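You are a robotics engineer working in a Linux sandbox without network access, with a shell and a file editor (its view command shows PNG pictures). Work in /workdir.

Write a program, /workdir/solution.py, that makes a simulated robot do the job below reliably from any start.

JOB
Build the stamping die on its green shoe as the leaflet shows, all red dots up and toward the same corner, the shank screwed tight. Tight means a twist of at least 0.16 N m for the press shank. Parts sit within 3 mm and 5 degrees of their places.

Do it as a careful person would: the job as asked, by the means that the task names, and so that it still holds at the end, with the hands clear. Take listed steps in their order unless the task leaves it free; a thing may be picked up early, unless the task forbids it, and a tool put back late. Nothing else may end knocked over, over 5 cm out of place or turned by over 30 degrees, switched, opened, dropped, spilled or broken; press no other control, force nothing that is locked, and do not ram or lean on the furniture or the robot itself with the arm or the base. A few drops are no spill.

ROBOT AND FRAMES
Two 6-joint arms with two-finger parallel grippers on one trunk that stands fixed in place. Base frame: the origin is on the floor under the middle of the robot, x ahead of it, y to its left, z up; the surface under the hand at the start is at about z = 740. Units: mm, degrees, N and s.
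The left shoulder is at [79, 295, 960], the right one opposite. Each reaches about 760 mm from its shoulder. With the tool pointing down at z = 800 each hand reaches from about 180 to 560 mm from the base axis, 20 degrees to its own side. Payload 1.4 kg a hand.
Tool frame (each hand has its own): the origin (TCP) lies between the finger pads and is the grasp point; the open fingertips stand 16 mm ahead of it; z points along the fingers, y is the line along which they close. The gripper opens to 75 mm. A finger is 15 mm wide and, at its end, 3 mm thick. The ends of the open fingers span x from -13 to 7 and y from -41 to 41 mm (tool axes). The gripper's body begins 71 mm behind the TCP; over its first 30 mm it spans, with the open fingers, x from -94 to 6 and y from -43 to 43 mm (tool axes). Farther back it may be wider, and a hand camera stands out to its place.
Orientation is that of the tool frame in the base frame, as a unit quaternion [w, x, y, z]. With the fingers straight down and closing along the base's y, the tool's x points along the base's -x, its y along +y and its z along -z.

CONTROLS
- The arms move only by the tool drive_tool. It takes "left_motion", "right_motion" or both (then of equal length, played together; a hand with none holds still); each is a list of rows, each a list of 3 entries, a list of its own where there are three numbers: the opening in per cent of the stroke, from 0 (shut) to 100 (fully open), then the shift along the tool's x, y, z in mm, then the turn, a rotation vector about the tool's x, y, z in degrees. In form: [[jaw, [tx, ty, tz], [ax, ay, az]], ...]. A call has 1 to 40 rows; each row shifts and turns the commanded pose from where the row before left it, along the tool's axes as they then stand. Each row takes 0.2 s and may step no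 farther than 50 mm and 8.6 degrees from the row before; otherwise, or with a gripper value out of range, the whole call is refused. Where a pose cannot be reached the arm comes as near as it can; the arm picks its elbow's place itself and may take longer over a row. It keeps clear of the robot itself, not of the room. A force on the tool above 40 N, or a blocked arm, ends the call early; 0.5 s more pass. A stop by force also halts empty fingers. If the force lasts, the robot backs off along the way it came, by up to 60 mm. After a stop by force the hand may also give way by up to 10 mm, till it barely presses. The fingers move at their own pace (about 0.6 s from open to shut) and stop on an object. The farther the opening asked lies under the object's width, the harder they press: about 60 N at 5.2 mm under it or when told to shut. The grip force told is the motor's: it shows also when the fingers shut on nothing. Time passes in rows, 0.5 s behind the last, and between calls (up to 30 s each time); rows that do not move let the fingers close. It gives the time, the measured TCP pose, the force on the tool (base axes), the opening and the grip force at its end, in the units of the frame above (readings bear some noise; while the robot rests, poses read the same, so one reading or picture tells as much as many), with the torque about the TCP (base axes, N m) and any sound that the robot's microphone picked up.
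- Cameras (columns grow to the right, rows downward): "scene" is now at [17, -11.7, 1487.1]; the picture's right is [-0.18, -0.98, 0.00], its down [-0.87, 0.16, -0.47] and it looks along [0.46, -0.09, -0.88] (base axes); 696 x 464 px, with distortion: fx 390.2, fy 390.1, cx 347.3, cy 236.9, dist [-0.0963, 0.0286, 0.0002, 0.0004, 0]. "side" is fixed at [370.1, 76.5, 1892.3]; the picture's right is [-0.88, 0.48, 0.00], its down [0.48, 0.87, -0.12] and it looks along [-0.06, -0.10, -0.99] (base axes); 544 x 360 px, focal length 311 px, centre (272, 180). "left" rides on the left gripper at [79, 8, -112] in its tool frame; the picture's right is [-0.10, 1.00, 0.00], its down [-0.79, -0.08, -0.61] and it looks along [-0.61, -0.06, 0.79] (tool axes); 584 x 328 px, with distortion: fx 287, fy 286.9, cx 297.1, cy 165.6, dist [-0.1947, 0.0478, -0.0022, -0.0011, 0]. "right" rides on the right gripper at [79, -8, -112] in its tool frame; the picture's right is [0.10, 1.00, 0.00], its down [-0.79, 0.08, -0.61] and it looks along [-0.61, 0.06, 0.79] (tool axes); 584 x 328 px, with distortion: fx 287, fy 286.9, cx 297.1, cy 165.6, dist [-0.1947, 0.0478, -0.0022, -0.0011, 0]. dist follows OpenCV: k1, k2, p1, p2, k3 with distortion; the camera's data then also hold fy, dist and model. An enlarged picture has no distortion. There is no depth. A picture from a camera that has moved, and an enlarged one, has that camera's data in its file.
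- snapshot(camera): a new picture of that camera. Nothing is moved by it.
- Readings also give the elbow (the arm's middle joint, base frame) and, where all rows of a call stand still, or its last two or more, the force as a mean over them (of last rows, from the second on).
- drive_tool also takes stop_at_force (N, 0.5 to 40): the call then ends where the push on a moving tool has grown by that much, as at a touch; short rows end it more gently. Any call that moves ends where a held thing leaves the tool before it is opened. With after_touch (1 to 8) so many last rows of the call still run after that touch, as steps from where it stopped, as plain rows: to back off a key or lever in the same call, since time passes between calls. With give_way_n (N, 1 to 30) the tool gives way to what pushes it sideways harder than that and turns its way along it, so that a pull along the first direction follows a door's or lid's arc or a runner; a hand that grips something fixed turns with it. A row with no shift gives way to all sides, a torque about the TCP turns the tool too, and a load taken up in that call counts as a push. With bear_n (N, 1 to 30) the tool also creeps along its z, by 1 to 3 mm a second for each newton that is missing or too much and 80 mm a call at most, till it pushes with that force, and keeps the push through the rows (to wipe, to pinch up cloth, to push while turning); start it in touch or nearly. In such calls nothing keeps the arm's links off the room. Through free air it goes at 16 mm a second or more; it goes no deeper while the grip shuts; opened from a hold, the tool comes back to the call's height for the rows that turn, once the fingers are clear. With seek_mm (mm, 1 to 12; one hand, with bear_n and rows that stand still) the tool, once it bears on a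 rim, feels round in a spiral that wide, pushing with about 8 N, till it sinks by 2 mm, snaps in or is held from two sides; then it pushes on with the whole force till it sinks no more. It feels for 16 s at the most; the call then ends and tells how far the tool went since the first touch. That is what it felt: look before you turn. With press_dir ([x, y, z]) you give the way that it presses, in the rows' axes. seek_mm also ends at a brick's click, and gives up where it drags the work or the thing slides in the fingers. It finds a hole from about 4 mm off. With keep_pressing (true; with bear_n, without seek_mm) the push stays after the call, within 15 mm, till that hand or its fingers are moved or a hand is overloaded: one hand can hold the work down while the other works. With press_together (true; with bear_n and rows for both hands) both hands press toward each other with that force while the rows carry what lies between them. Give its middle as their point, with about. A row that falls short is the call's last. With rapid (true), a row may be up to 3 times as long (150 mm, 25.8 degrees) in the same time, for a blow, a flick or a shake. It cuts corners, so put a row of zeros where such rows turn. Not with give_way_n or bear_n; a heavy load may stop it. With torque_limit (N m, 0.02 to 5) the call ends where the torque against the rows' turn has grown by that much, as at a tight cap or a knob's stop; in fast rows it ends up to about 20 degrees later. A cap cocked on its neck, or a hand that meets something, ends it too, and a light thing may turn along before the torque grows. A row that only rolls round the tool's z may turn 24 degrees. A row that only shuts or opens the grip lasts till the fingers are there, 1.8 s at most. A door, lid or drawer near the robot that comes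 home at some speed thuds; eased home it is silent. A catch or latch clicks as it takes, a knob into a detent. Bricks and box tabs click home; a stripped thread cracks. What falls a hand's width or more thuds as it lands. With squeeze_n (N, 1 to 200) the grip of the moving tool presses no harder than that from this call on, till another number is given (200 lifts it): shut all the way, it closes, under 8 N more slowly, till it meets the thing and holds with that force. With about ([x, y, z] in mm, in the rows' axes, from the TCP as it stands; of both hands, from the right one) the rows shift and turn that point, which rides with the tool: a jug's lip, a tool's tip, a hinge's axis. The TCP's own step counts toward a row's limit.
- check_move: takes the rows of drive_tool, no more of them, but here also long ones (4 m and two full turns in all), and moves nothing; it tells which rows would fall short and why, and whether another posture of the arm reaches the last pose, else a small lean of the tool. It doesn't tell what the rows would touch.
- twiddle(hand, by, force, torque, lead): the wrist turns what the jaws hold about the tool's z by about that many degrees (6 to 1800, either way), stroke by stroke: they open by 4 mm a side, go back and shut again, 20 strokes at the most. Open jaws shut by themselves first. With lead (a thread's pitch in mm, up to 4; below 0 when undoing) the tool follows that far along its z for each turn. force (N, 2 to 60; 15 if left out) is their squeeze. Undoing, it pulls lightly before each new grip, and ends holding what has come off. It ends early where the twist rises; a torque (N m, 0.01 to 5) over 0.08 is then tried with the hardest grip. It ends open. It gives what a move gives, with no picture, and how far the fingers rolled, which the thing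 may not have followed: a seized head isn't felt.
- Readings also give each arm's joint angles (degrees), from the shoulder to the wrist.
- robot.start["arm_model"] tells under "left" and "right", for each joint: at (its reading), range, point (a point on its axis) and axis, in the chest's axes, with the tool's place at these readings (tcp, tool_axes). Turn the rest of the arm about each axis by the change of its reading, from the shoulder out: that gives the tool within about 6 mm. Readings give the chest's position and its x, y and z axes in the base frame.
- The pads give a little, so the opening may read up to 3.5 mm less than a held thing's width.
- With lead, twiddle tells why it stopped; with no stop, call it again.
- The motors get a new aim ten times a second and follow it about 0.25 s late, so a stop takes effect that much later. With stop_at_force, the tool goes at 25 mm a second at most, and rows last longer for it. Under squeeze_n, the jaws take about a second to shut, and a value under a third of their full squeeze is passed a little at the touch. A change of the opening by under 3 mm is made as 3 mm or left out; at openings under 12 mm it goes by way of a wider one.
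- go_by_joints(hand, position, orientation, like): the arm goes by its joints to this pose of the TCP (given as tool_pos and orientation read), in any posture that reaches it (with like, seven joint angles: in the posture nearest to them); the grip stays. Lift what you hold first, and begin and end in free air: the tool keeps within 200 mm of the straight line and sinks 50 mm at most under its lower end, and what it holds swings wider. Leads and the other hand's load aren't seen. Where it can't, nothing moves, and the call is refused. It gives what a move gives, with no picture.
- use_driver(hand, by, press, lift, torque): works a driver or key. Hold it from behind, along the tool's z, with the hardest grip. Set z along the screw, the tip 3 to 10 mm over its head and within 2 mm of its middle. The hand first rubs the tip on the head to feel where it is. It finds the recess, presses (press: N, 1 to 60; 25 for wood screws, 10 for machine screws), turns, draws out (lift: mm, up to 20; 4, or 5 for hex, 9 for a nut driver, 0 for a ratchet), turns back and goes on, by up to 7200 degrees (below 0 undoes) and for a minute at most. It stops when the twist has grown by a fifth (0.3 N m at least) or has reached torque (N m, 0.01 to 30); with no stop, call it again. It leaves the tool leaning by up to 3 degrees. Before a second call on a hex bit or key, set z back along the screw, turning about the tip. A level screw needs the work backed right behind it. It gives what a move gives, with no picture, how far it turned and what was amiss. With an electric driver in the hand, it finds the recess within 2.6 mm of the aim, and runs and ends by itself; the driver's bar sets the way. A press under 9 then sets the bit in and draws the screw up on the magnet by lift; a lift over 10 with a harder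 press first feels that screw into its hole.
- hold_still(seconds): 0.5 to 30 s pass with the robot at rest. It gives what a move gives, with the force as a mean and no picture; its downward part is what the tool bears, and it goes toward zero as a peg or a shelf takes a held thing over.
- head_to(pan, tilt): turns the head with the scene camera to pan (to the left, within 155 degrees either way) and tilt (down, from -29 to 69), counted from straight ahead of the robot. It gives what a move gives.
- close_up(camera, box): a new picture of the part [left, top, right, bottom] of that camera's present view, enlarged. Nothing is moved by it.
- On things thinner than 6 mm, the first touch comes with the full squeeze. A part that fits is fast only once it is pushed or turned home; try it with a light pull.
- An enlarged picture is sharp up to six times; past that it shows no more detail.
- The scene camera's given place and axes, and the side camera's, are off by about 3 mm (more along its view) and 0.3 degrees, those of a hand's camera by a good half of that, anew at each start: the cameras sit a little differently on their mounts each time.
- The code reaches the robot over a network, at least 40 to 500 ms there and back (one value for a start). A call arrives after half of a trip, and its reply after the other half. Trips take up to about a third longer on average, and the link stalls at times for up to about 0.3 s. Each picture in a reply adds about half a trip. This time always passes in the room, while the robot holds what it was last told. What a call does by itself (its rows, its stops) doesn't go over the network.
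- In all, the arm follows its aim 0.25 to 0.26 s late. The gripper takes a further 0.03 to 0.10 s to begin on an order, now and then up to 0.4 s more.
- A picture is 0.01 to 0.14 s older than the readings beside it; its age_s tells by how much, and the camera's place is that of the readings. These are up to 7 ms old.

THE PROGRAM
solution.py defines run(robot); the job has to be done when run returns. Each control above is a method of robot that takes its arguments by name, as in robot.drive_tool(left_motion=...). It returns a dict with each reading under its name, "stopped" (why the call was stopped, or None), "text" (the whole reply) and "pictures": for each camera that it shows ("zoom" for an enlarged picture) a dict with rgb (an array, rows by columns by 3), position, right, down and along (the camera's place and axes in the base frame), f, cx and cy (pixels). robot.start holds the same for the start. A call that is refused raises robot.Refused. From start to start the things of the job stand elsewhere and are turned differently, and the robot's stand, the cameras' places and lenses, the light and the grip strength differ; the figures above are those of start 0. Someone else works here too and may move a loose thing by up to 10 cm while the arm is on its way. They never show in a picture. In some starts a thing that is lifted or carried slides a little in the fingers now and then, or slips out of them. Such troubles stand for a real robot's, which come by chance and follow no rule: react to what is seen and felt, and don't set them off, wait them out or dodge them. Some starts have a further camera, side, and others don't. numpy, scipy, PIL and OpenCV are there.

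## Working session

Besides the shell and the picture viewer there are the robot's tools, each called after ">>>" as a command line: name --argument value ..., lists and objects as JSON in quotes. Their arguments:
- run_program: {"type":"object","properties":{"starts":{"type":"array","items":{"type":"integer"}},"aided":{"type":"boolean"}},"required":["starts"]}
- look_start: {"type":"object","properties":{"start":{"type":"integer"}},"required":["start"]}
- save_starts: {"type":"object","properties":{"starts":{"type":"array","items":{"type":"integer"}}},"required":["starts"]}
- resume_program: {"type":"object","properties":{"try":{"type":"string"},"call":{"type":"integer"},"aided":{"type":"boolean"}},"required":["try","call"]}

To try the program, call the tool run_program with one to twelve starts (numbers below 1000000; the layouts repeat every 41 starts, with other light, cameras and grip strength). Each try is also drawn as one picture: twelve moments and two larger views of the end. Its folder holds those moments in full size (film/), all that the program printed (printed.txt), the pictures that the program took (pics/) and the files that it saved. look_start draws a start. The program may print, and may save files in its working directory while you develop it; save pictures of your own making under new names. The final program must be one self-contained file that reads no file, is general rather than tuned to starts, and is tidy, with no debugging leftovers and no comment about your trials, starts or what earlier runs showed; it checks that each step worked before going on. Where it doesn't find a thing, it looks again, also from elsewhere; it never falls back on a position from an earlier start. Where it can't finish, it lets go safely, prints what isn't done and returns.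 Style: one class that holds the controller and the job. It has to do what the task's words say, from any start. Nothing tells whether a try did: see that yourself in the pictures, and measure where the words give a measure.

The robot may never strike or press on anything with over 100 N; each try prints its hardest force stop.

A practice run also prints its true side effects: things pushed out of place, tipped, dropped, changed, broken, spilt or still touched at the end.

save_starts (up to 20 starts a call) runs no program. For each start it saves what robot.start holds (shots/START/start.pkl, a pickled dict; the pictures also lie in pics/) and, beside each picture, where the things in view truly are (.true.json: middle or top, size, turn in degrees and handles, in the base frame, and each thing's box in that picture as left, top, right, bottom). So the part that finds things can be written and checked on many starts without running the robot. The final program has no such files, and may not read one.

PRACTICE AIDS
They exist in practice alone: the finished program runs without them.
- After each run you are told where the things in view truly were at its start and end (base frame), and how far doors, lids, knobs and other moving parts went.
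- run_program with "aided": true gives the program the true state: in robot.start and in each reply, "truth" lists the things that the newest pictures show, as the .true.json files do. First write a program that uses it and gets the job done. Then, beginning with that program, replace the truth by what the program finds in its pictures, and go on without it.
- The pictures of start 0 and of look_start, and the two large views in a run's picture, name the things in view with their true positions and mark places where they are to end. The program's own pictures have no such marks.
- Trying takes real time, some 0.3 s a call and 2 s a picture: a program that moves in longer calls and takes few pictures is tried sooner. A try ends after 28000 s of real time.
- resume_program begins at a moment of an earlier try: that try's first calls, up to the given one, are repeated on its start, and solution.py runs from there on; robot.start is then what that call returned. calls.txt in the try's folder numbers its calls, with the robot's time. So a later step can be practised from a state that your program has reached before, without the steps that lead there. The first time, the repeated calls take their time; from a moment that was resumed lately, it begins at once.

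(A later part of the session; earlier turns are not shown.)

```bash
cd /workdir && sed -n 470,935p final.py
```

```text
        """The offsets and strengths of the strongest edges across each sample."""
        steps = np.arange(-width - 2, width + 3)
        profile = 0
        for aside in (-1.5, 0, 1.5):
            at = (pixels + aside * normals[:, ::-1] * [-1, 1])[:, None] + steps[:, None] * normals[:, None]
            profile = profile + cv2.remap(self.image, at.astype(np.float32), None, cv2.INTER_LINEAR,
                                          borderMode=cv2.BORDER_REPLICATE) / 3
        slope = np.linalg.norm(profile[:, 2:] - profile[:, :-2], axis=2) / 2
        a, b, c = slope[:, :-2], slope[:, 1:-1], slope[:, 2:]
        strengths = np.where((b >= a) & (b > c), b, 0)
        offsets = steps[2:-2] + np.clip(0.5 * (a - c) / np.minimum(a - 2 * b + c, -1e-6), -1, 1)
        best = np.argsort(-strengths, axis=1)[:, :count]
        strengths = np.take_along_axis(strengths, best, 1)
        return np.take_along_axis(offsets, best, 1), strengths ** 2 / (strengths ** 2 + 3.0 ** 2)

    def edge_map(self, step):
        """For eight directions, how near each pixel of a picture reduced by `step` lies to such an edge."""
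        if 1 not in self.edge_maps:
            gx, gy = (cv2.Sobel(self.image, -1, *d) / 8 for d in ((1, 0), (0, 1)))
            xx, yy, xy = (gx * gx).sum(2), (gy * gy).sum(2), (gx * gy).sum(2)
            power = np.hypot(xx - yy, 2 * xy)
            angle = np.arctan2(2 * xy, xx - yy)
            strength = power / (power + 3.5 ** 2)
            self.edge_maps[1] = [strength * np.clip(np.cos(angle - k * np.pi / 4), 0, 1) ** 3 for k in range(8)]
        key = ("reduced", step)
        if key not in self.edge_maps:
            maps = [cv2.dilate(m, np.ones((step | 1, step | 1)))[::step, ::step] for m in self.edge_maps[1]]
            self.edge_maps[key] = np.pad([cv2.GaussianBlur(m, (0, 0), 0.8) for m in maps], ((0, 0), (1, 1), (1, 1)))
        return self.edge_maps[key]

    def support(self, seen):
        """The share of the edge samples that lie on an edge of the picture."""
        if sum(map(len, seen.values())) < 8:
            return 0.0
        pixels, normals, _ = self.samples(seen, [])
        offsets, weights = self.edges_near(pixels, normals, 3)
        return float((weights * np.exp(-(offsets / 1.6) ** 2)).max(1).mean())

    def refine(self, seen, free, prior, widths):
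        """Moves the free frames till the edges meet the picture's.  Returns what the picture tells of them."""
        stiffness = np.zeros((6 * len(free),) * 2)
        for k, frame in enumerate(free):
            stiffness[6 * k:6 * k + 6, 6 * k:6 * k + 6] = np.linalg.inv(frame.cov)
        information = 0 * stiffness
        if sum(map(len, seen.values())) < 8:
            return information
        for width in widths:
            pixels, normals, J = self.samples(seen, free)
            J = np.einsum("ni,nij->nj", normals, J)
            offsets, weights = self.edges_near(pixels, normals, width)
            pull = stiffness @ np.concatenate([offset(frame.T, T) for frame, T in zip(free, prior)])
            step = np.zeros(len(pull))
            for sigma in np.geomspace(width / 2.2, max(0.7, width / 5), 4):
                likely = weights * np.exp(-0.5 * ((offsets - (J @ step)[:, None]) / sigma) ** 2)
                likely /= (likely.sum(1, keepdims=True) + 0.15) * (1.5 * sigma) ** 2
                information = (J * likely.sum(1)[:, None]).T @ J
                step = np.linalg.solve(information + stiffness, J.T @ (likely * offsets).sum(1) + pull)
            for k, frame in enumerate(free):
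                frame.T = moved(frame.T, step[6 * k:6 * k + 6])
        return information

    def guesses(self, seen, frame, count, budget=40000):
        """Tries a grid of poses over the frame's spread; returns the best distinct ones and the grid's step."""
        pixels, normals, J = self.samples(seen, [frame])
        keep = np.linspace(0, len(pixels) - 1, min(len(pixels), 130)).astype(int)
        root = np.linalg.cholesky(frame.cov)
        pixels, normals, J = pixels[keep], normals[keep], J[keep] @ root
        _, reach, modes = np.linalg.svd(np.einsum("ni,nij->nj", normals, J) / np.sqrt(len(keep)), full_matrices=False)
        step = 2
        while np.prod(2 * np.floor(2.8 * reach / step + 0.4) + 1) > 3 * budget:
            step += 1
        ticks = [np.arange(-n, n + 1) * step / max(r, 1e-6) for r, n in zip(reach, (2.8 * reach / step + 0.4).astype(int))]
        grid = np.stack(np.meshgrid(*ticks, indexing="ij"), -1).reshape(-1, 6)
        grid = grid[(grid ** 2).sum(1) < 3.3 ** 2]
        maps = self.edge_map(step)
        plane = np.round(np.arctan2(normals[:, 1], normals[:, 0]) / np.pi * 8).astype(np.int32) % 8
        motion, trials = (J @ modes.T / step).astype(np.float32), grid.astype(np.float32)
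        column, row = (np.clip(trials @ motion[:, a].T + (pixels[:, a] / step + 1.5).astype(np.float32),
                               0, maps.shape[2 - a] - 1).astype(np.int32) for a in (0, 1))
        scores = maps.ravel()[(plane * maps.shape[1] + row) * maps.shape[2] + column].mean(1)
        scores -= 0.004 * (grid ** 2).sum(1)
        found = []
        while len(found) < count and scores.max() > -1:
            best = np.argmax(scores)
            found.append((float(scores[best]), moved(frame.T, root @ modes.T @ grid[best])))
            scores[np.linalg.norm((grid - grid[best]) * reach, axis=1) < 2.1 * step] = -1
        return found, step

    def search(self, bodies, frame, count=5):
        """Finds the pose of one frame within its spread.  Returns how well the bodies' edges then fit."""
        prior = frame.T
        seen = self.visible_edges(bodies)
        if sum(map(len, seen.values())) < 12:
            return 0.0
        found, step = self.guesses(seen, frame, count)
        results = []
        for _, frame.T in found:
            self.refine(seen, [frame], [prior], (2 * step + 2, step + 2, 4))
            seen_now = self.visible_edges(bodies)
            self.refine(seen_now, [frame], [prior], (4, 3))
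            away = offset(prior, frame.T)
            support = self.support(seen_now)
            results.append((support - 0.003 * away @ np.linalg.solve(frame.cov, away), support, frame.T))
        _, support, frame.T = max(results, key=lambda result: result[0])
        return support

    def shortlist(self, bodies, poses, count):
        """Of many rough poses of the first body, the few that look best, each moved to its best guess."""
        root, ranked = bodies[0], []
        for root.T in poses:
            seen = self.visible_edges(bodies)
            if sum(map(len, seen.values())) > 25:
                score, root.T = self.guesses(seen, root, 1, 2500)[0][0]
                ranked.append((score * (0.4 + self.agreement(bodies)), root.T))
        return [T for _, T in sorted(ranked, key=lambda guess: -guess[0])[:count]]

    def search_among(self, body, poses):
        """Finds a body near one of many poses.  Returns how well its edges then fit."""
        fits = [(0.0, body.T)]
        for body.T in self.shortlist([body], poses, 6):
            fits.append((self.search([body], body, 2), body.T))
        support, body.T = max(fits, key=lambda fit: fit[0])
        return support

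    def tints(self, points):
        return np.log(self.image[self.pixel(points)] + 4) @ np.array([[1 / 3, 1, 0], [1 / 3, -1, 1], [1 / 3, 0, -1]])

    def table_tint(self):
        """The table's colour in this picture: that of the yellowish part of all that is in sight at its level."""
        points = GRID[::2, ::2].reshape(-1, 3)
        tints = self.tints(points[self.visible(points, [])])
        if len(tints) < 10:
            return np.array([5.1, 0.08, 0.12])
        tint = tints[np.argsort(tints[:, 1] + tints[:, 2])[len(tints) * 7 // 10]]
        for _ in range(3):
            tint = np.median(tints[np.abs(tints - tint)[:, 1:].max(1) < 0.045], 0)
        return tint

    def likeness(self, points, colours):
        """How much the picture has these colours at these points."""
        means, spreads = np.moveaxis([COLOURS[colour] for colour in colours], 1, 0)
        return np.exp(-0.25 * (((self.tints(points) - self.table_tint - means) / spreads) ** 2).sum(1) ** 2)

    def agreement(self, bodies):
        """How well the picture has the first body's colours, each colour counting alike."""
        points, colours = (np.array(column) for column in zip(*bodies[0].shape.spots))
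        points = apply(bodies[0].world(), points)
        index = self.visible(points, bodies)
        if not len(index):
            return 0.0
        alike = self.likeness(points[index], colours[index])
        return float(np.mean([alike[colours[index] == colour].mean() for colour in set(colours[index])]))

    def lacks_dot(self, body):
        """Whether the body's red dot should be in sight, but isn't there."""
        points = apply(body.world(), np.reshape([p for p, colour in body.shape.spots if colour == "red"], (-1, 3)))
        points = points[self.visible(points, [body])]
        return len(points) > 2 and self.tints(points)[:, 1].max() < 0.4

    def shows_holes(self, bar):
        """Whether a bar's holes show where they should: over 0 if so, under 0 if not, and 0 if that can't be told."""
        ray = apply(inv(bar.world()), self.camera.world()[:3, 3]) - bar.shape.middle
        index = self.visible_edges([bar])[bar]
        index = index[(np.abs(bar.shape.edges[index, :2]) < bar.shape.high[:2] - 1).all(1)]
        return self.support({bar: index}) - 0.25 if abs(ray[2]) > 0.3 * norm(ray) and len(index) > 8 else 0

    def corrects_roll(self, bar):
        """Turns a square bar onto its next face if its holes show better so.  Tells whether it did."""
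        T, holes = bar.T, self.shows_holes(bar)
        bar.T = max((T @ turn(X, angle * DEG, bar.shape.middle) for angle in (90, -90)), key=lambda rolled: rolled[2, 2])
        if self.shows_holes(bar) > holes + 0.15:
            return True
        bar.T = T
        return False

    def share_in_sight(self, bodies):
        """How much of the first body's near side is in the picture and not hidden by something else."""
        T, points = inv(bodies[0].world()), self.contour(bodies[0])[0]
        facing = ~bodies[0].shape.hides(apply(T, self.camera.world()[:3, 3]), apply(T, points))
        return len(self.visible(points, bodies[:1])) / facing.sum()

    def confirm(self, bodies, count=2):
        """Fits bodies that ride on the first of them.  Tells how sure it is that they are there."""
        support = self.search(bodies, bodies[0], count)
        low, high = bodies[0].extent()
        ring = GRID[((GRID > low - 16) & (GRID < high + 16))[..., :2].all(2)]
        ring = ring[np.abs(bodies[0].distance(ring) - 11) < 5]
        ring = ring[self.visible(ring, bodies)]
        bare = self.likeness(ring, ["shade"]).mean() if len(ring) else 0
        return (support * (0.5 + 0.5 * self.agreement(bodies)) * min(1.0, 0.3 + bare)
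                * min(1.0, 0.2 + self.share_in_sight(bodies)))

    def seeds(self, body, size, count):
        """The places on the table's level where a patch of the body's colours shows, with table round it."""
        points = GRID.reshape(-1, 3)
        index = self.visible(points, [])

        rows, columns = self.pixel(points[index])
        busy = self.edge_map(8).max(0)[rows // 8 + 1, columns // 8 + 1]

        def share(colours, weights, blur):
            values = np.zeros(len(points), np.float32)
            values[index] = weights * np.max([self.likeness(points[index], [colour]) for colour in colours], 0)
            return cv2.GaussianBlur(values.reshape(GRID.shape[:2]), (0, 0), blur / GRID_STEP)

        patches = share({colour for _, colour in body.shape.spots}, busy, size / 3.5)
        patches *= np.sqrt(share(["table"], 1, size / 2 + 10))
        peaks = (patches > 0.03) & (patches == cv2.dilate(patches, np.ones((int(size / GRID_STEP) | 1,) * 2)))
        return GRID[peaks][np.argsort(-patches[peaks])[:count]]

    def locate(self, bodies, tilt, doubt):
        """Looks all over the table for the first body, resting so, with the others on it.  Puts it where it
        fits best and tells how well."""
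        root, eye = bodies[0], self.camera.world()[:3, 3]
        way = root.shape.resting(tilt)
        middle = apply(way, root.shape.middle)
        sizes = np.sort(root.shape.sizes)
        is_round = all(box[2] for box in root.shape.boxes) and abs(way[2, 2]) > 0.9
        root.cov = spread((sizes[2] / 9 + 4, sizes[2] / 9 + 4, 0.1), (0.05, 0.05, 4))
        seeds = self.seeds(root, np.sqrt(sizes[1] * sizes[2]), 5)
        places = seeds + (eye - seeds) * (middle[2] - seeds[:, 2:]) / (eye[2] - seeds[:, 2:])
        yaws = np.arange(0, 1 if is_round else 360, 15) * DEG
        guesses = self.shortlist(bodies, [pose(p * [1, 1, 0], rot(Z * yaw)) @ way for p in places for yaw in yaws], 6)
        root.cov, fits = ON_TABLE + doubt, [(0.0, way)]
        for root.T in guesses:
            score = self.confirm(bodies)
            if all(other.distance(root.middle()) > 0 for other in self.blockers):
                fits.append((score, root.T))
        score, T = max(fits, key=lambda fit: fit[0])
        root.T = root.shape.fallen(T, tilt)
        return score

# ------------------------------------------------------------------------------------ arm

def turns(axis, angles):
    return Rotation.from_rotvec(np.multiply.outer(angles, axis)).as_matrix()


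class Arm:
    """Kinematics of one arm, and an estimate of how its true pose differs from its readings.

    Joint angles are counted about base z, three times y, then z and x of the level arm.  The errors are
    a fixed offset and a changing slack for each joint, and a shift and a tilt of the arm's base.
    """

    UPPER, FORE, WRIST, SHOULDER = 264.0, np.array([245.0, 60.0]), 74.0, 20.0
    TCP = np.array([44.0, 0.0, 166.3])      # from the crossing of the last two axes, in tool axes
    TOOL = rot(Y * 90 * DEG)
    SLACK = np.array([0.2, 0.2, 0.25, 0.4, 0.4, 0.4]) * DEG

    def __init__(self, name, start):
        model = start["arm_model"][name]
        self.name, self.side = name, 1 if name == "left" else -1
        self.base = np.add(start["chest position"], np.multiply(model["point"][0], [1, 1, 0]))
        sign = -self.side * np.array([1, -self.side, -self.side, -self.side, -1, 1])
        ranges = np.delete(model["range"], 2, axis=0) - np.array([0, 0, 90, 0, 90, 0])[:, None]
        self.limits = np.sort(sign[:, None] * ranges, axis=1) * DEG
        self.errors = np.zeros(18)
        self.cov = np.diag(np.r_[np.full(6, 2.2 * DEG), self.SLACK, np.full(3, 9.0), np.full(3, 0.6 * DEG)] ** 2)
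        self.tool = Frame(np.eye(4))
        self.camera = Frame(None, self.tool, spread(1.7, 0.02))
        self.fingers = Frame(np.eye(4), self.tool)
        self.q = self.aim = self.held = None
        self.origin = self.pickup = None    # where the held part was taken from, and the tool's pose there
        self.looks = 0
        self.gap = self.jaw = self.width = 75.0

    def joints_at(self, q):
        """Shoulder, elbow, wrist pitch joint and wrist crossing for n x 6 joint angles: n x 4 x 3."""
        pitch = np.cumsum(q[:, 1:4], axis=1)
        c, s = np.cos(pitch).T, np.sin(pitch).T
        out = np.cumsum([self.SHOULDER + 0 * c[0], self.UPPER * s[0], self.FORE @ [c[1], s[1]], self.WRIST * c[2]], 0).T
        up = np.cumsum([0 * c[0], self.UPPER * c[0], self.FORE @ [-s[1], c[1]], -self.WRIST * s[2]], 0).T
        return self.base + np.stack([out * np.cos(q[:, :1]), out * np.sin(q[:, :1]), up], -1)

    def forward(self, q):
        many = np.atleast_2d(q)
        T = np.tile(np.eye(4), (len(many), 1, 1))
        T[:, :3, :3] = (turns(Z, many[:, 0]) @ turns(Y, many[:, 1:4].sum(1)) @ turns(Z, many[:, 4])
                        @ turns(X, many[:, 5]) @ self.TOOL)
        T[:, :3, 3] = self.joints_at(many)[:, 3] + T[:, :3, :3] @ self.TCP
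        return T if np.ndim(q) == 2 else T[0]

    def inverse(self, T, offsets=0):
        """Joint readings for tool poses, and the room in degrees that is left to the nearest joint limit."""
        many = T.reshape(-1, 4, 4)
        wrist = many[:, :3, 3] - many[:, :3, :3] @ self.TCP - self.base
        swing = np.arctan2(wrist[:, 1], wrist[:, 0])
        M = turns(Z, -swing) @ many[:, :3, :3] @ self.TOOL.T
        pitch = np.arctan2(-M[:, 2, 0], M[:, 0, 0])
        out = np.hypot(wrist[:, 0], wrist[:, 1]) - self.SHOULDER - self.WRIST * np.cos(pitch)
        up = wrist[:, 2] + self.WRIST * np.sin(pitch)
        span, fore = np.hypot(out, up), norm(self.FORE)
        cosine = (span ** 2 - self.UPPER ** 2 - fore ** 2) / (2 * self.UPPER * fore)
        bend = np.arccos(np.clip(cosine, -1, 1))
        shoulder = np.arctan2(out, up) - np.arctan2(fore * np.sin(bend), self.UPPER + fore * np.cos(bend))
        elbow = bend - np.arctan2(*self.FORE)
        q = np.c_[swing, shoulder, elbow, pitch - shoulder - elbow, np.arcsin(np.clip(M[:, 1, 0], -1, 1)),
                  np.arctan2(-M[:, 1, 2], M[:, 1, 1])] - offsets
        room = np.minimum(q - self.limits[:, 0], self.limits[:, 1] - q).min(1) / DEG
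        stretch = np.minimum(bend, q[:, 2] + np.arctan2(*self.FORE)) / DEG
        room = np.minimum(room, (stretch - 12) / 2 - 50 * np.maximum(cosine - 1, 0))
        return (q, room) if T.ndim == 3 else (q[0], room[0])

    def stand(self, errors):
        return moved(pose(self.base), errors[12:]) @ pose(-self.base)

    def placed(self, q, errors=None):
        """Where the tool truly is at these joint readings."""
        errors = self.errors if errors is None else errors
        return self.stand(errors) @ self.forward(q + errors[:6] + errors[6:12])

    def solve(self, T):
        """The joint readings at which the tool truly is at these poses, and the room left."""
        return self.inverse(inv(self.stand(self.errors)) @ T, self.errors[:6] + self.errors[6:12])

    def off_body(self, path, balls):
        """How far these balls on the tool stay from the robot's body, in truth and by the readings."""
        free = np.full(len(path), 40.0)
        for poses in (self.placed(path), self.forward(path)):
            near = poses[:, 0, 3] < 380
            distances = SHAPES["mount"].distance(apply(poses[near], balls[:, :3])) - balls[:, 3]
            free[near] = np.minimum(free[near], distances.min(1))
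        return free

    def read(self, reply):
        w, *v = reply[self.name + "_orientation"]
        self.q = self.inverse(pose(reply[self.name + "_tool_pos"], Rotation.from_quat([*v, w]).as_matrix()))[0]
        self.gap = reply[self.name + "_finger_gap"]
        self.tool.T = self.placed(self.q)

    def expect(self):
        """Forgets part of the slack before a new look, and gives the tool its pose and covariance."""
        keep = np.r_[np.ones(6), np.full(6, 0.5), np.ones(6)]
        self.errors = self.errors * keep
        self.cov = self.cov * np.outer(keep, keep) + np.diag((1 - keep ** 2) * np.tile(self.SLACK, 3) ** 2)
        self.tool.T = self.placed(self.q)
        self.flow = np.array([offset(self.tool.T, self.placed(self.q, self.errors + step)) * 1e5
                              for step in np.eye(18) * 1e-5]).T
        self.tool.cov = self.flow @ self.cov @ self.flow.T + spread(0.1, 0.01)

    def learn(self, cov):
        """Takes in that the tool has been seen at its frame's pose, with this covariance."""
        self.looks += 1
        gain = self.cov @ self.flow.T @ np.linalg.inv(self.tool.cov)
        for _ in range(3):
            self.errors = self.errors + gain @ offset(self.placed(self.q), self.tool.T)
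        self.cov = self.cov - gain @ (self.tool.cov - cov) @ gain.T


# ----------------------------------------------------------------------------------- hand

# A finger's cross-sections: z, least x, greatest x, thickness.
FINGER = np.array([(16, -5, 7, 3), (-12, -30, 7.4, 7), (-32, -56, 7.4, 15), (-46, -92, 7.4, 21), (-62, -94, 7.4, 24)])
LENS = np.array([79.0, 0.0, -112.0])


def finger_sections(heights):
    return np.c_[heights, np.transpose([np.interp(-heights, -FINGER[:, 0], column) for column in FINGER.T[1:]])]


def hand_shape(gap):
    """The gripper as its camera sees it."""
    shape = Shape().hull(list(itertools.product((-94, 8), (-65, 65), (-62, -100))))
    for side in (-1, 1):
        for pair in (FINGER[:2], FINGER[1:3], FINGER[2:]):
            shape.hull([(x, side * (gap / 2 + y), z + 0.5) for z, least, most, thick in pair
                        for x in (least - 1, most + 0.5) for y in (-0.7, thick + 1)])
        for a, b in (((5, 0, 15.3), (-2.5, 0, 15.3)), ((-7.2, 0, 13), (-21.4, 0, -5)), ((-21.4, 0, -5), (-40.2, 0, -35)),
                     ((7.4, 2.27, 12), (7.4, 5.84, -8)), ((7.4, 7.1, -14), (7.4, 21.7, -49))):
            shape.line(*[(x, side * (gap / 2 + y), z) for x, y, z in (a, b)])
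    return shape


@functools.lru_cache(None)
def hand_balls(*gaps):
    """Balls (x, y, z, radius) that cover the gripper, its camera and the wrist at these openings."""
    balls = []
    for z, least, most, thick in finger_sections(np.array([16, 13, 9, 4, -2, -9, -18, -28, -38, -48, -60.0])):
        xs = np.linspace(least, most, max(3, int((most - least) / 16) + 2))
        for y in (min(gaps) / 2, max(gaps) / 2 + thick):
            balls += [(x, side * y, z, min(2, (16 - z) / 16)) for x in xs for side in (-1, 1)]
    balls += [(x, y, -67, 4.5) for x in np.linspace(-90, 2, 8) for y in np.linspace(-38, 38, 7)]
    balls += [(x, y, z, 12) for x in np.linspace(-83, -5, 4) for y in (-31, 0, 31) for z in (-84, -112)]
    balls += [(86, 0, -121, 20), (55, 0, -122, 14), (28, 0, -118, 14)]
    balls += [(-44, 0, z, 38) for z in (-140, -166, -195)]
    return np.array(balls)


# Per kind: the ways to close on it (axis, width, heights of the grip), and the turns that leave it the same.
HALF_TURN = [np.eye(4), turn(Z, np.pi)]
ANY_TURN = [turn(Z, k * 15 * DEG) for k in range(24)]
HOLDS = {
    "insert": ([(Y, 40, (12, 15, 17)), (X, 64, (12, 15, 17))], [np.eye(4)]),
    "guide": ([(X, 68, (7, 9)), (Y, 14, (7, 9))], HALF_TURN),
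    "pillar": ([(Y, 16, (75, 92))], ANY_TURN),
    "stripper": ([(Y, 56, (4.5, 6, 7.5))], [np.eye(4)]),
    "spring": ([(Y, 28, (16, 21))], ANY_TURN),
    "punch plate": ([(Y, 56, (5, 7, 9))], [np.eye(4)]),
    "round punch": ([(Y, 13, (55, 56.5))], ANY_TURN),
    "square punch": ([(Y, 30, (55, 56.5)), (X, 27, (55, 56.5))], HALF_TURN),
    "top plate": ([(Y, 56, (8, 11))], HALF_TURN),
    "shank": ([(Y, 25, (33, 38))], ANY_TURN),
    "rest": ([(Y, 40, (6, 7.5))], ANY_TURN),
}


def nearest_like(kind, T, other):
    """Of the poses in which a part looks as it does at T, the one that is turned least from `other`."""
    return min(T @ np.array(HOLDS[kind][1]), key=lambda like: norm(offset(like, other)[3:]))


def opening(width, margin):
    return min(75.0, width + 2 * margin)


@functools.lru_cache(None)
def grips(kind):
    """The grips on a part: poses of the tool in the part's frame, widths, costs for a poor hold or a poor view,
    and whether the part's foot is out of the camera's sight."""
    shape, found = SHAPES[kind], []
    pad = np.array(list(itertools.product(np.arange(-6, 7, 1.5), (0,), np.arange(-12, 16, 1.5))))
    ways, symmetries = HOLDS[kind]
    signs = (1,) if len(symmetries) > 1 else (1, -1)
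    for (axis, width, heights), sign in itertools.product(ways, signs):
        balls = hand_balls(opening(width, 6))
        for height, angle, depth in itertools.product(heights, np.arange(-135, 136, 7.5), (2, 8, 13)):
            along = rot(axis * angle * DEG) @ -Z
            G = pose(height * Z - depth * along, np.c_[np.cross(sign * axis, along), sign * axis, along])
            touching = np.mean(shape.distance(apply(G, pad + Y * (width / 2 - 1.2))) < 0)
            room = shape.distance(apply(G, balls[:, :3])) - balls[:, 3]
            if touching > 0.1 and room.min() > 1.5:
                foot = apply(inv(G), np.zeros(3)) - LENS
                unseen = np.arctan2(-foot[0], foot[2]) < 12 * DEG
                ray = shape.middle - apply(G, LENS)
                featureless = kind == "guide" and abs(ray[2]) < 0.25 * norm(ray)
                found.append((G, width, 0.15 / touching + 5 * featureless, unseen))
    return [np.array(column) for column in zip(*found)]


def rough_grips(part):
    """Poses of the tool for dragging a part over the table, with their openings and costs: the open fingers round it,
    askew and off the middle too, or the shut ones over a pillar hole if it is a plate."""
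    T, shape = part.world(), part.shape
    top = part.extent()[1][2]
    level = np.flatnonzero(np.abs(T[2, :3]) < 0.5)
    short, long = level[np.argsort(shape.sizes[level])]
    tips = np.array([(x, side * y, 16) for side in (-1, 1) for y in (40.5, shape.sizes[short] / 2) for x in (-5, 7)])
    holes = apply(T, [(x, y, 0) for _, x, y, _, _ in PILLAR_HOLES])[:, :2] if shape.is_plate else ()
    found = []
    for yaw, roll, tilt in itertools.product(range(0, 360, 10), (-10, 0, 10), range(-30, 61, 10)):
        R = rot(Z * (np.arctan2(T[1, long], T[0, long]) + yaw * DEG)) @ rot(X * roll * DEG) @ rot(Y * (180 - tilt) * DEG)
        if abs(tilt) <= 10:
            found += [(pose((*hole, top + 4) - R @ (1, 0, 16), R), 0, 1.5 + abs(tilt) / 20) for hole in holes]
        drops = (tips @ R[2]).reshape(2, 2, 2).min(2)
        for height, along in itertools.product({TABLE + 2.5, max(TABLE + 2.5, top - 16)}, range(-50, 51, 25)):
            z = height - drops.min()
            if z + drops[:, 1].max() < top - 3 and abs(along) < max(shape.sizes[long] / 2 - 20, 1):
                middle = part.middle() + along * T[:3, long] - 10 * R[:, 2]
                cost = abs(roll) / 15 + abs(along) / 80 + abs(np.sin(2 * yaw * DEG))
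                found.append((pose((*middle[:2], z), R), 75, cost))
    return [np.array(column) for column in zip(*found)]

# ------------------------------------------------------------------------------------ job
```

```bash
cd /workdir && sed -n 1,380p src/f_builder.py
```

```text
# ------------------------------------------------------------------------------------ job

# Kind, what it is aimed at, its seat there, and how far it goes in from the first touch.
STEPS = [
    ("insert", "shoe", (0, 0, 14), 10),
    ("guide", "shoe", (0, -29, 24), 9),
    ("guide", "shoe", (0, 29, 24), 9),
    ("pillar", "shoe", (-58, 0, 6), 18),
    ("pillar", "shoe", (58, 0, 6), 18),
    ("stripper", "shoe", (0, 0, 38), 80),
    ("spring", "shoe", (-58, 0, 46), 72),
    ("spring", "shoe", (58, 0, 46), 72),
    ("punch plate", "shoe", (0, 0, 78), 40),
    ("round punch", "punch plate", (-16, 0, -37), 49),
    ("square punch", "punch plate", (12, 0, -37), 49),
    ("top plate", "shoe", (0, 0, 90), 28),
    ("shank", "top plate", (0, 0, 11), 7),
]
IN_FINGERS = spread((0.8, 0.3, 0.8), (0.4, 1.2, 0.4))
SLIPPED = spread((3, 0.4, 3), (0.7, 5, 0.7))
IN_BLOCK = spread((1, 1, 0.1), (0.5, 0.5, 1))
# Where the hands look for what the head can't see: first along the robot's mount, then farther out.
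SEARCH_POINTS = [(210, -330), (210, -100), (210, -560), (210, 180), (400, -600), (430, -350), (430, -100),
                 (430, 200), (620, -500), (620, -250)]
GOOD_FIT = 0.55
ASIDE = 45                              # how far to the side a plate is held while the die under it is measured
PITCH = 1.5
SEATED, TIGHT = 0.15, 0.28              # the twists in N m at which the shank's run-in and its tightening end


class Setback(Exception):
    """A step didn't work out; the scene has to be looked at again."""


class DieBuilder:
    def __init__(self, robot):
        self.robot, self.reply = robot, robot.start
        self.lenses = robot.start["pictures"]
        self.arms = [Arm(name, robot.start) for name in ("right", "left")]
        self.right, self.left = self.arms
        self.things, self.missing, self.failures = [], [], []
        for kind in WAYS:
            self.missing += [Frame(np.eye(4), kind=kind) for _ in range(1 + (kind in ("guide", "pillar", "spring")))]
        named = {thing.kind: thing for thing in self.missing}
        self.shoe, self.shank, self.rest = named["shoe"], named["shank"], named["rest"]
        self.places = [Place(kind, named[host], seat, depth) for kind, host, seat, depth in STEPS]
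        self.stand = Place("shank", self.rest, (0, 0, 3), 7)
        for part, x in zip(self.missing[-3:], (-75, -25, 25)):
            part.place = Place(part.kind, named["block"], (x, 0, 6), 24)
            part.put(named["block"], part.place.T, IN_BLOCK)
        self.ground = []                     # where things have stood, so where there is table
        self.rest_home = self.rest.middle()
        self.head, self.attempt, self.unsure, self.dropped, self.straightenings = None, None, True, False, 0
        self.random = np.random.default_rng(0)
        self.mount = Frame(np.eye(4), kind="mount")
        self.take(robot.start)
        for arm in self.arms:
            arm.aim = arm.q
            arm.camera.T = inv(arm.forward(arm.q)) @ camera_pose(self.lenses[arm.name])

    # ---------------------------------------------------------------- moving

    def take(self, reply):
        self.reply = reply
        for arm in self.arms:
            arm.read(reply)
        return reply

    def drive(self, arm, rows, **options):
        """Plays rows of shift and turn.  Tells whether they ran to their end."""
        motion = [[arm.jaw / 0.75, list(row[:3]), list(row[3:] / DEG)] for row in rows]
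        self.take(self.robot.drive_tool(**{arm.name + "_motion": motion}, **options))
        if self.reply["stopped"]:
            arm.aim = arm.q
        if arm.held and arm.jaw == 0 and arm.gap < arm.width - 5:
            part, arm.held, self.dropped = arm.held, None, True
            self.lose(part)
            raise Setback(f"the {part.kind} slipped out of the fingers")
        if "out of reach" in self.reply["text"] and norm(self.lag(arm)) > 10:
            arm.aim = arm.q
            raise Setback("the arm can't get there")
        return not self.reply["stopped"]

    def set_jaw(self, arm, gap, **options):
        arm.jaw = float(gap)
        self.drive(arm, [np.zeros(6)], **options)

    def follow(self, arm, path, speed, **options):
        """Moves along a dense path of joint readings, easing in and out."""
        poses = arm.forward(path)
        turning = Rotation.from_matrix(poses[1:, :3, :3] @ poses[:-1, :3, :3].transpose(0, 2, 1)).magnitude()
        effort = np.max([np.linalg.norm(np.diff(poses[:, :3, 3], axis=0), axis=1) / (0.2 * speed),
                         turning / (min(7, speed / 8) * DEG), np.abs(np.diff(path, axis=0)).max(1) / (8 * DEG)], 0)
        progress = np.r_[0, np.cumsum(effort + 1e-6)]
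        count = int(np.ceil(progress[-1] + min(3, 2 * progress[-1])))
        pace = np.minimum(np.minimum(np.arange(count), np.arange(count)[::-1]) + 1, 4)
        marks = np.r_[0, np.cumsum(pace)] / pace.sum() * progress[-1]
        poses = arm.forward(np.transpose([np.interp(marks, progress, joint) for joint in path.T]))
        rows = [offset(np.eye(4), step) for step in inv(poses[:-1]) @ poses[1:]]
        arm.aim = path[-1]
        return all(self.drive(arm, rows[k:k + 40], **options) for k in range(0, count, 40))

    def lag(self, arm):
        """How far the tool is from where it was last sent."""
        return arm.tool.T[:3, 3] - arm.placed(arm.aim)[:3, 3]

    def slide(self, arm, goal, speed=60, pressing=False, **options):
        """Moves the tool on a straight line; while it is `pressing`, from where it was last told to be."""
        start = arm.aim if pressing else arm.q
        T = arm.placed(start)
        step = offset(T, goal)
        path, room = arm.solve(np.array([moved(T, s * step) for s in np.linspace(0, 1, 12)]))
        if room[-1] < -3:
            raise Setback("out of reach")
        return self.follow(arm, path, speed, **options)

    def clearance(self, arm, path, gaps, ignore=(), load=None):
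        """For each set of joint readings, the free space round the hand, the forearm and the load.  The space under
        a thing counts as filled."""
        balls = hand_balls(*gaps)
        if load is not None:
            points = apply(load.T, load.shape.edges[::3, :3])
            balls = np.vstack([balls, np.c_[points, np.abs(load.shape.edges[::3, 6])]])
        joints = apply(arm.stand(arm.errors), arm.joints_at(path + arm.errors[:6]))
        forearm = np.stack([joints[:, 2] + s * (joints[:, 1] - joints[:, 2]) for s in (0, 0.2, 0.4, 0.6)], 1)
        points = np.concatenate([apply(arm.placed(path), balls[:, :3]), forearm], 1)
        radii = np.r_[balls[:, 3], np.full(4, 50)]
        free = np.minimum(points[..., 2] - TABLE - radii, 40)
        reach = radii.max() + 40
        least, most = points.min((0, 1)) - reach, points.max((0, 1)) + reach
        for body in self.things:
            if body is load or body in ignore:
                continue
            low, high = body.extent()
            if (low < most)[:2].all() and (high > least).all():
                probes = np.maximum(points, (-np.inf, -np.inf, low[2]))
                near = (np.abs(probes - (low + high) / 2) - (high - low) / 2).max(-1) - radii < free
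                free[near] = np.minimum(free[near], body.distance(probes[near]) - np.broadcast_to(radii, near.shape)[near])
        return np.minimum(free.min(1), arm.off_body(path, balls))

    def lifted(self, arm, q, height):
        """The joint readings with the tool at this height at least, drawn in or out if it has to be."""
        T = arm.placed(q)
        if height <= T[2, 3]:
            return q
        inward = (arm.base - T[:3, 3]) * [1, 1, 0]
        shifts = [inward / norm(inward) * s + Z * (height - T[2, 3]) for s in (0, 15, -15, 30, -30, 60, -60, 100)]
        options, room = arm.solve(np.array([pose(shift) @ T for shift in shifts]))
        options = np.clip(options, *(arm.limits + [4 * DEG, -4 * DEG]).T)
        free = self.clearance(arm, options, (round(arm.gap),), load=arm.held)
        return options[np.argmax(np.minimum(room, 4) + 3 * np.minimum(free, 2))]

    def travel(self, arm, goal):
        """Goes to these joint readings over the things on the table."""
        gaps = (round(arm.gap), round(max(arm.gap, arm.jaw)))
        floor = min(arm.placed(q)[2, 3] for q in (arm.q, goal))
        best = (-np.inf,)
        for height in np.arange(floor if arm.held else max(floor, TABLE + 160), TABLE + 340, 25):
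            corners = [arm.q, self.lifted(arm, arm.q, height), self.lifted(arm, goal, height), goal]
            path = np.vstack([np.linspace(a, b, int(np.abs(b - a).max() / (1.5 * DEG)) + 2)
                              for a, b in zip(corners, corners[1:])])
            free = self.clearance(arm, path, gaps, load=arm.held)
            gone = np.r_[0, np.cumsum(np.linalg.norm(np.diff(arm.placed(path)[:, :3, 3], axis=0), axis=1))]
            near_ends = np.minimum(free[0] + 0.2 * gone, free[-1] + 0.2 * (gone[-1] - gone)) - 2
            wanted = np.minimum(35 if arm.held else 25, near_ends)
            best = max(best, ((free - wanted).min(), path, free), key=lambda option: option[0])
            if best[0] >= 0:
                break
        _, path, free = best
        if free[-1] < -3:
            raise Setback("there is no room for the hand")
        if not self.follow(arm, path, 170 if arm.held else 220, **(dict(stop_at_force=15) if free.min() < 1 else {})):
            raise Setback("stopped on the way")

    def park(self, arm):
        rest = np.array([85 * arm.side, -10, 25, 70, 0, 0]) * DEG
        if np.abs(arm.q - rest).max() > 4 * DEG:
            self.travel(arm, rest)

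    # --------------------------------------------------------------- looking

    def close_up(self, name, rays, most):
        """An enlarged picture of all that lies in these directions from a camera, as x and y over z."""
        lens = self.lenses[name]
        size = np.array(lens["rgb"].shape[1::-1])
        rays = np.clip(rays, -1.4, 1.4)
        square = np.minimum((rays ** 2).sum(1, keepdims=True), 2)
        k1, k2 = lens.get("dist", (0, 0))[:2]
        pixels = rays * (1 + k1 * square + k2 * square ** 2) * lens["f"] + [lens["cx"], lens["cy"]]
        low, high = np.clip(pixels.min(0), 0, size), np.clip(pixels.max(0), 0, size)
        half = size / 2 * np.clip(((high - low) / size).max(), 1 / most, 1)
        middle = np.clip((low + high) / 2, half, size - half)
        box = [int(v) for v in (*(middle - half), *(middle + half))]
        return self.robot.close_up(camera=name, box=box)["pictures"]["zoom"]

    def overview(self):
        """The head camera's view of the table, put together from enlarged pictures."""
        f, centre = 1000, np.array([1000, 620])
        canvas = np.zeros((1240, 2000, 3), np.uint8)
        for way in itertools.product((-0.62, 0, 0.62), (-0.38, 0, 0.38)):
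            tile = self.close_up("scene", way + np.outer((-1, 1), (0.33, 0.21)), 6)
            scale = f / tile["f"]
            warp = np.c_[scale * np.eye(2), centre - scale * np.array([tile["cx"], tile["cy"]])]
            cv2.warpAffine(tile["rgb"], warp, canvas.shape[1::-1], canvas, borderMode=cv2.BORDER_TRANSPARENT)
        picture = dict(rgb=canvas, f=f, cx=centre[0], cy=centre[1])
        self.head = camera_pose(tile)
        return View(picture, Frame(self.head), [self.mount, *self.things])

    def vantage(self, arm, point, height):
        """Goes to where the hand's camera has a free view of a point from this height."""
        poses = []
        for yaw, tilt in itertools.product(np.arange(0, 360, 15) * DEG, np.arange(-30, 31, 10) * DEG):
            R = rot(Z * yaw) @ rot(Y * (np.pi + tilt))
            ray = R @ (-0.42, 0, 0.91)
            poses.append(pose(point + ray * height / ray[2] - R @ LENS, R))
        poses = np.array(poses)
        cost = self.strain(arm, poses, np.full(len(poses), 75), 0, 0, None, room=20)
        cost += 20 * ((apply(poses, LENS[None])[:, 0, 0] < 190) | (poses[:, 2, 3] < TABLE + 130))
        cost += np.abs(arm.solve(poses)[0] - arm.q).max(1) / 6
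        if cost.min() < 20:
            arm.jaw = 75.0
            self.travel(arm, arm.solve(poses[np.argmin(cost)])[0])
        return cost.min() < 20

    def hand_view(self, arm, points):
        arm.fingers.shape = hand_shape(arm.gap)
        local = apply(inv(arm.camera.world()), points)
        picture = self.close_up(arm.name, local[:, :2] / np.maximum(local[:, 2:], 1), 3)
        return View(picture, arm.camera, [arm.fingers, self.mount, *self.things])

    def find_fingers(self, arm):
        """Measures where the hand's camera sits, by the outline of the open fingers."""
        view = self.hand_view(arm, apply(arm.tool.T, list(itertools.product((-40, 8), (-50, 50), (-30, 20)))))
        view.blockers, arm.fingers.shape.solids = [], []
        start = arm.camera.T
        if view.search([arm.fingers], arm.camera) < 0.5:
            arm.camera.T = start

    def measure_hold(self, view, part):
        """Fits the held part, also where it has slid or swung in the fingers.  Tells whether it is made out."""
        def weigh():
            seen = view.visible_edges([part])
            return SimpleNamespace(T=part.T, fit=view.support(seen), count=len(seen[part]))

        def better(old, new):
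            gain = min(new.fit - old.fit, (new.fit * new.count - old.fit * old.count) / max(old.count, 1))
            return new if gain > (0.15 if old.fit > GOOD_FIT else 0.07) else old

        view.refine(view.visible_edges([part]), [part], [part.seat], (4, 3, 3))
        steady = weigh()
        part.T, part.cov = part.seat, SLIPPED
        view.search([part], part)
        best = better(steady, weigh())
        if best.fit < GOOD_FIT + 0.1:
            down = -part.parent.T[2, :3] * [1, 0, 1]
            slips = itertools.product(np.arange(0, part.shape.sizes[2] / 2, 8), np.arange(-60, 61, 15) * DEG)
            view.search_among(part, [turn(Y, swing) @ pose(slide * down) @ part.seat for slide, swing in slips])
            best = better(best, weigh())
        part.T, part.cov = best.T, IN_FINGERS if best is steady else SLIPPED
        self.note("held", best.fit)
        if best.fit < GOOD_FIT:
            part.T, part.cov = part.seat, IN_FINGERS
            return steady.fit > GOOD_FIT - 0.08
        change = offset(part.seat, part.T)
        if change @ np.linalg.solve(SLIPPED, change) > 16:
            part.seat = part.T
        # The part's size in the picture tells little of its distance, so that rests on how it was gripped.
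        information = view.refine(view.visible_edges([part]), [part], [part.seat], (3,))
        ray = apply(part.T, part.shape.middle) - view.camera.T[:3, 3]
        doubt = np.r_[ray * 0.25 / part.shape.sizes[:2].max(), 0, 0, 0]
        keep = np.linalg.inv(np.eye(6) + information @ np.outer(doubt, doubt))
        pull = np.linalg.solve(part.cov, offset(part.seat, part.T))
        part.T = moved(part.T, np.linalg.solve(keep @ information + np.linalg.inv(part.cov), keep @ pull - pull))
        part.cov, change = IN_FINGERS, offset(part.seat, part.T)
        if change @ np.linalg.solve(IN_FINGERS, change) > 16:
            part.seat = part.T
        return True

    def sees_hold(self, arm):
        return self.measure_hold(self.hand_view(arm, arm.held.corners(20)), arm.held)

    def look(self, arm, subject, focus=None, guesses=()):
        """Measures a thing with all that it stands in or on, the held part and the tool in one picture.
        Returns the view if the thing is made out, near its last pose or one of the `guesses`."""
        arm.expect()
        tool, held, anchor = arm.tool, arm.held, subject.parent or subject
        carry = np.vstack([tool.jacobian(anchor.T[None, :3, 3])[0], np.eye(6)[3:]])
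        own, wide = anchor.cov, anchor.cov + carry @ tool.cov @ carry.T
        margin = 4 + 2.5 * np.sqrt(np.diag(wide)[:3].max()) + 15 * (anchor is not subject)
        points = [(focus or subject).corners(margin)] + ([held.corners(4)] if held else [])
        view = self.hand_view(arm, np.vstack(points + [apply(anchor.T @ T, subject.shape.middle) for T in guesses]))
        if held and not self.measure_hold(view, held):
            raise Setback(f"the {held.kind} can't be made out in the fingers")
        bodies = self.riders(anchor)
        free = [tool, *bodies]
        before = [frame.T for frame in free]
        prior = [frame.T if frame.seat is None else frame.seat for frame in free]
        anchor.cov = wide
        fit = view.search(bodies, anchor)
        anchor.cov = own
        self.note("fit", fit)
        if fit > 0.45 and anchor is not subject:
            fit, expected = view.search([subject], subject, 3), subject.T
            if guesses and (other := view.search_among(subject, guesses)) > fit + 0.08:
                fit, prior[free.index(subject)] = other, subject.T
            else:
                subject.T = expected
        self.note("fit", fit)
        if fit < GOOD_FIT - 0.05:
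            for frame, T in zip(free, before):
                frame.T = T
            return None
        information = view.refine(view.visible_edges(bodies), free, prior, (3, 5, 3, 3))
        posterior = np.linalg.inv(information + block_diag(*[np.linalg.inv(frame.cov) for frame in free]))
        arm.learn(posterior[:6, :6])
        k = 6 * free.index(anchor)
        anchor.cov = posterior[k:k + 6, k:k + 6] + spread((1, 1, 0.03), (0.01, 0.01, 0.5))
        return view

    # ------------------------------------------------------------- surveying

    def find(self, kind):
        return [thing for thing in self.things if thing.kind == kind]

    def riders(self, root):
        """A thing, and then all that stands in or on it."""
        return [root] + [body for body in self.things + self.missing if body.parent is root]

    def lose(self, thing):
        if thing.place:
            thing.place.taken = False
        thing.T, thing.parent, thing.seat = thing.world(), None, None
        for body in self.riders(thing):
            self.things.remove(body)
            self.missing.append(body)

    def regain(self, thing):
        for body in self.riders(thing):
            self.missing.remove(body)
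            self.things.append(body)

    def seek(self, view, doubt, wanted):
        """Looks for missing things on the table in one picture.  Returns those that it finds."""
        found = []
        for root in sorted(wanted, key=lambda thing: list(WAYS).index(thing.kind)):
            if root.parent is not None:
                continue
            bodies, fits = self.riders(root), []
            for tilt in WAYS[root.kind]:
                if not fits or fits[0][0] < 0.72:
                    fits.append((view.locate(bodies, tilt, doubt) - 0.1 * bool(fits), root.T))
            score, root.T = max(fits, key=lambda fit: fit[0])
            self.note("seek", root.kind, score, root.middle())
            if score > 0.54:
                root.cov, root.place = ON_TABLE, None
                self.regain(root)
                view.blockers += bodies
                found.append(root)
        return found

    def survey(self):
        """Sees that each thing is still where it was, and finds those that aren't."""
        for arm in self.arms:
            self.park(arm)
        view = self.overview()
        for root in [thing for thing in self.things if thing.parent is None]:
            bodies, before, root.cov = self.riders(root), root.T, 2 * ON_TABLE
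            guests = [Frame(part.place.T, root, kind=part.kind) for part in self.missing
                      if part.place and part.place.parent is root]
            if view.share_in_sight(bodies) > 0.7 and all(view.confirm(bodies + more, 4) < 0.5 for more in ([], guests)):
                root.T = before
                self.lose(root)
        view.blockers = [self.mount, *self.things]
        self.seek(view, 0, [thing for thing in self.missing if not thing.place])
        for part in [thing for thing in self.things if thing.parent and not thing.built_in]:
            if view.support(view.visible_edges([part])) < 0.35:
                self.lose(part)
        for part in [thing for thing in self.missing if thing.place and thing.place.parent in self.things]:
            self.wake(self.right)
```

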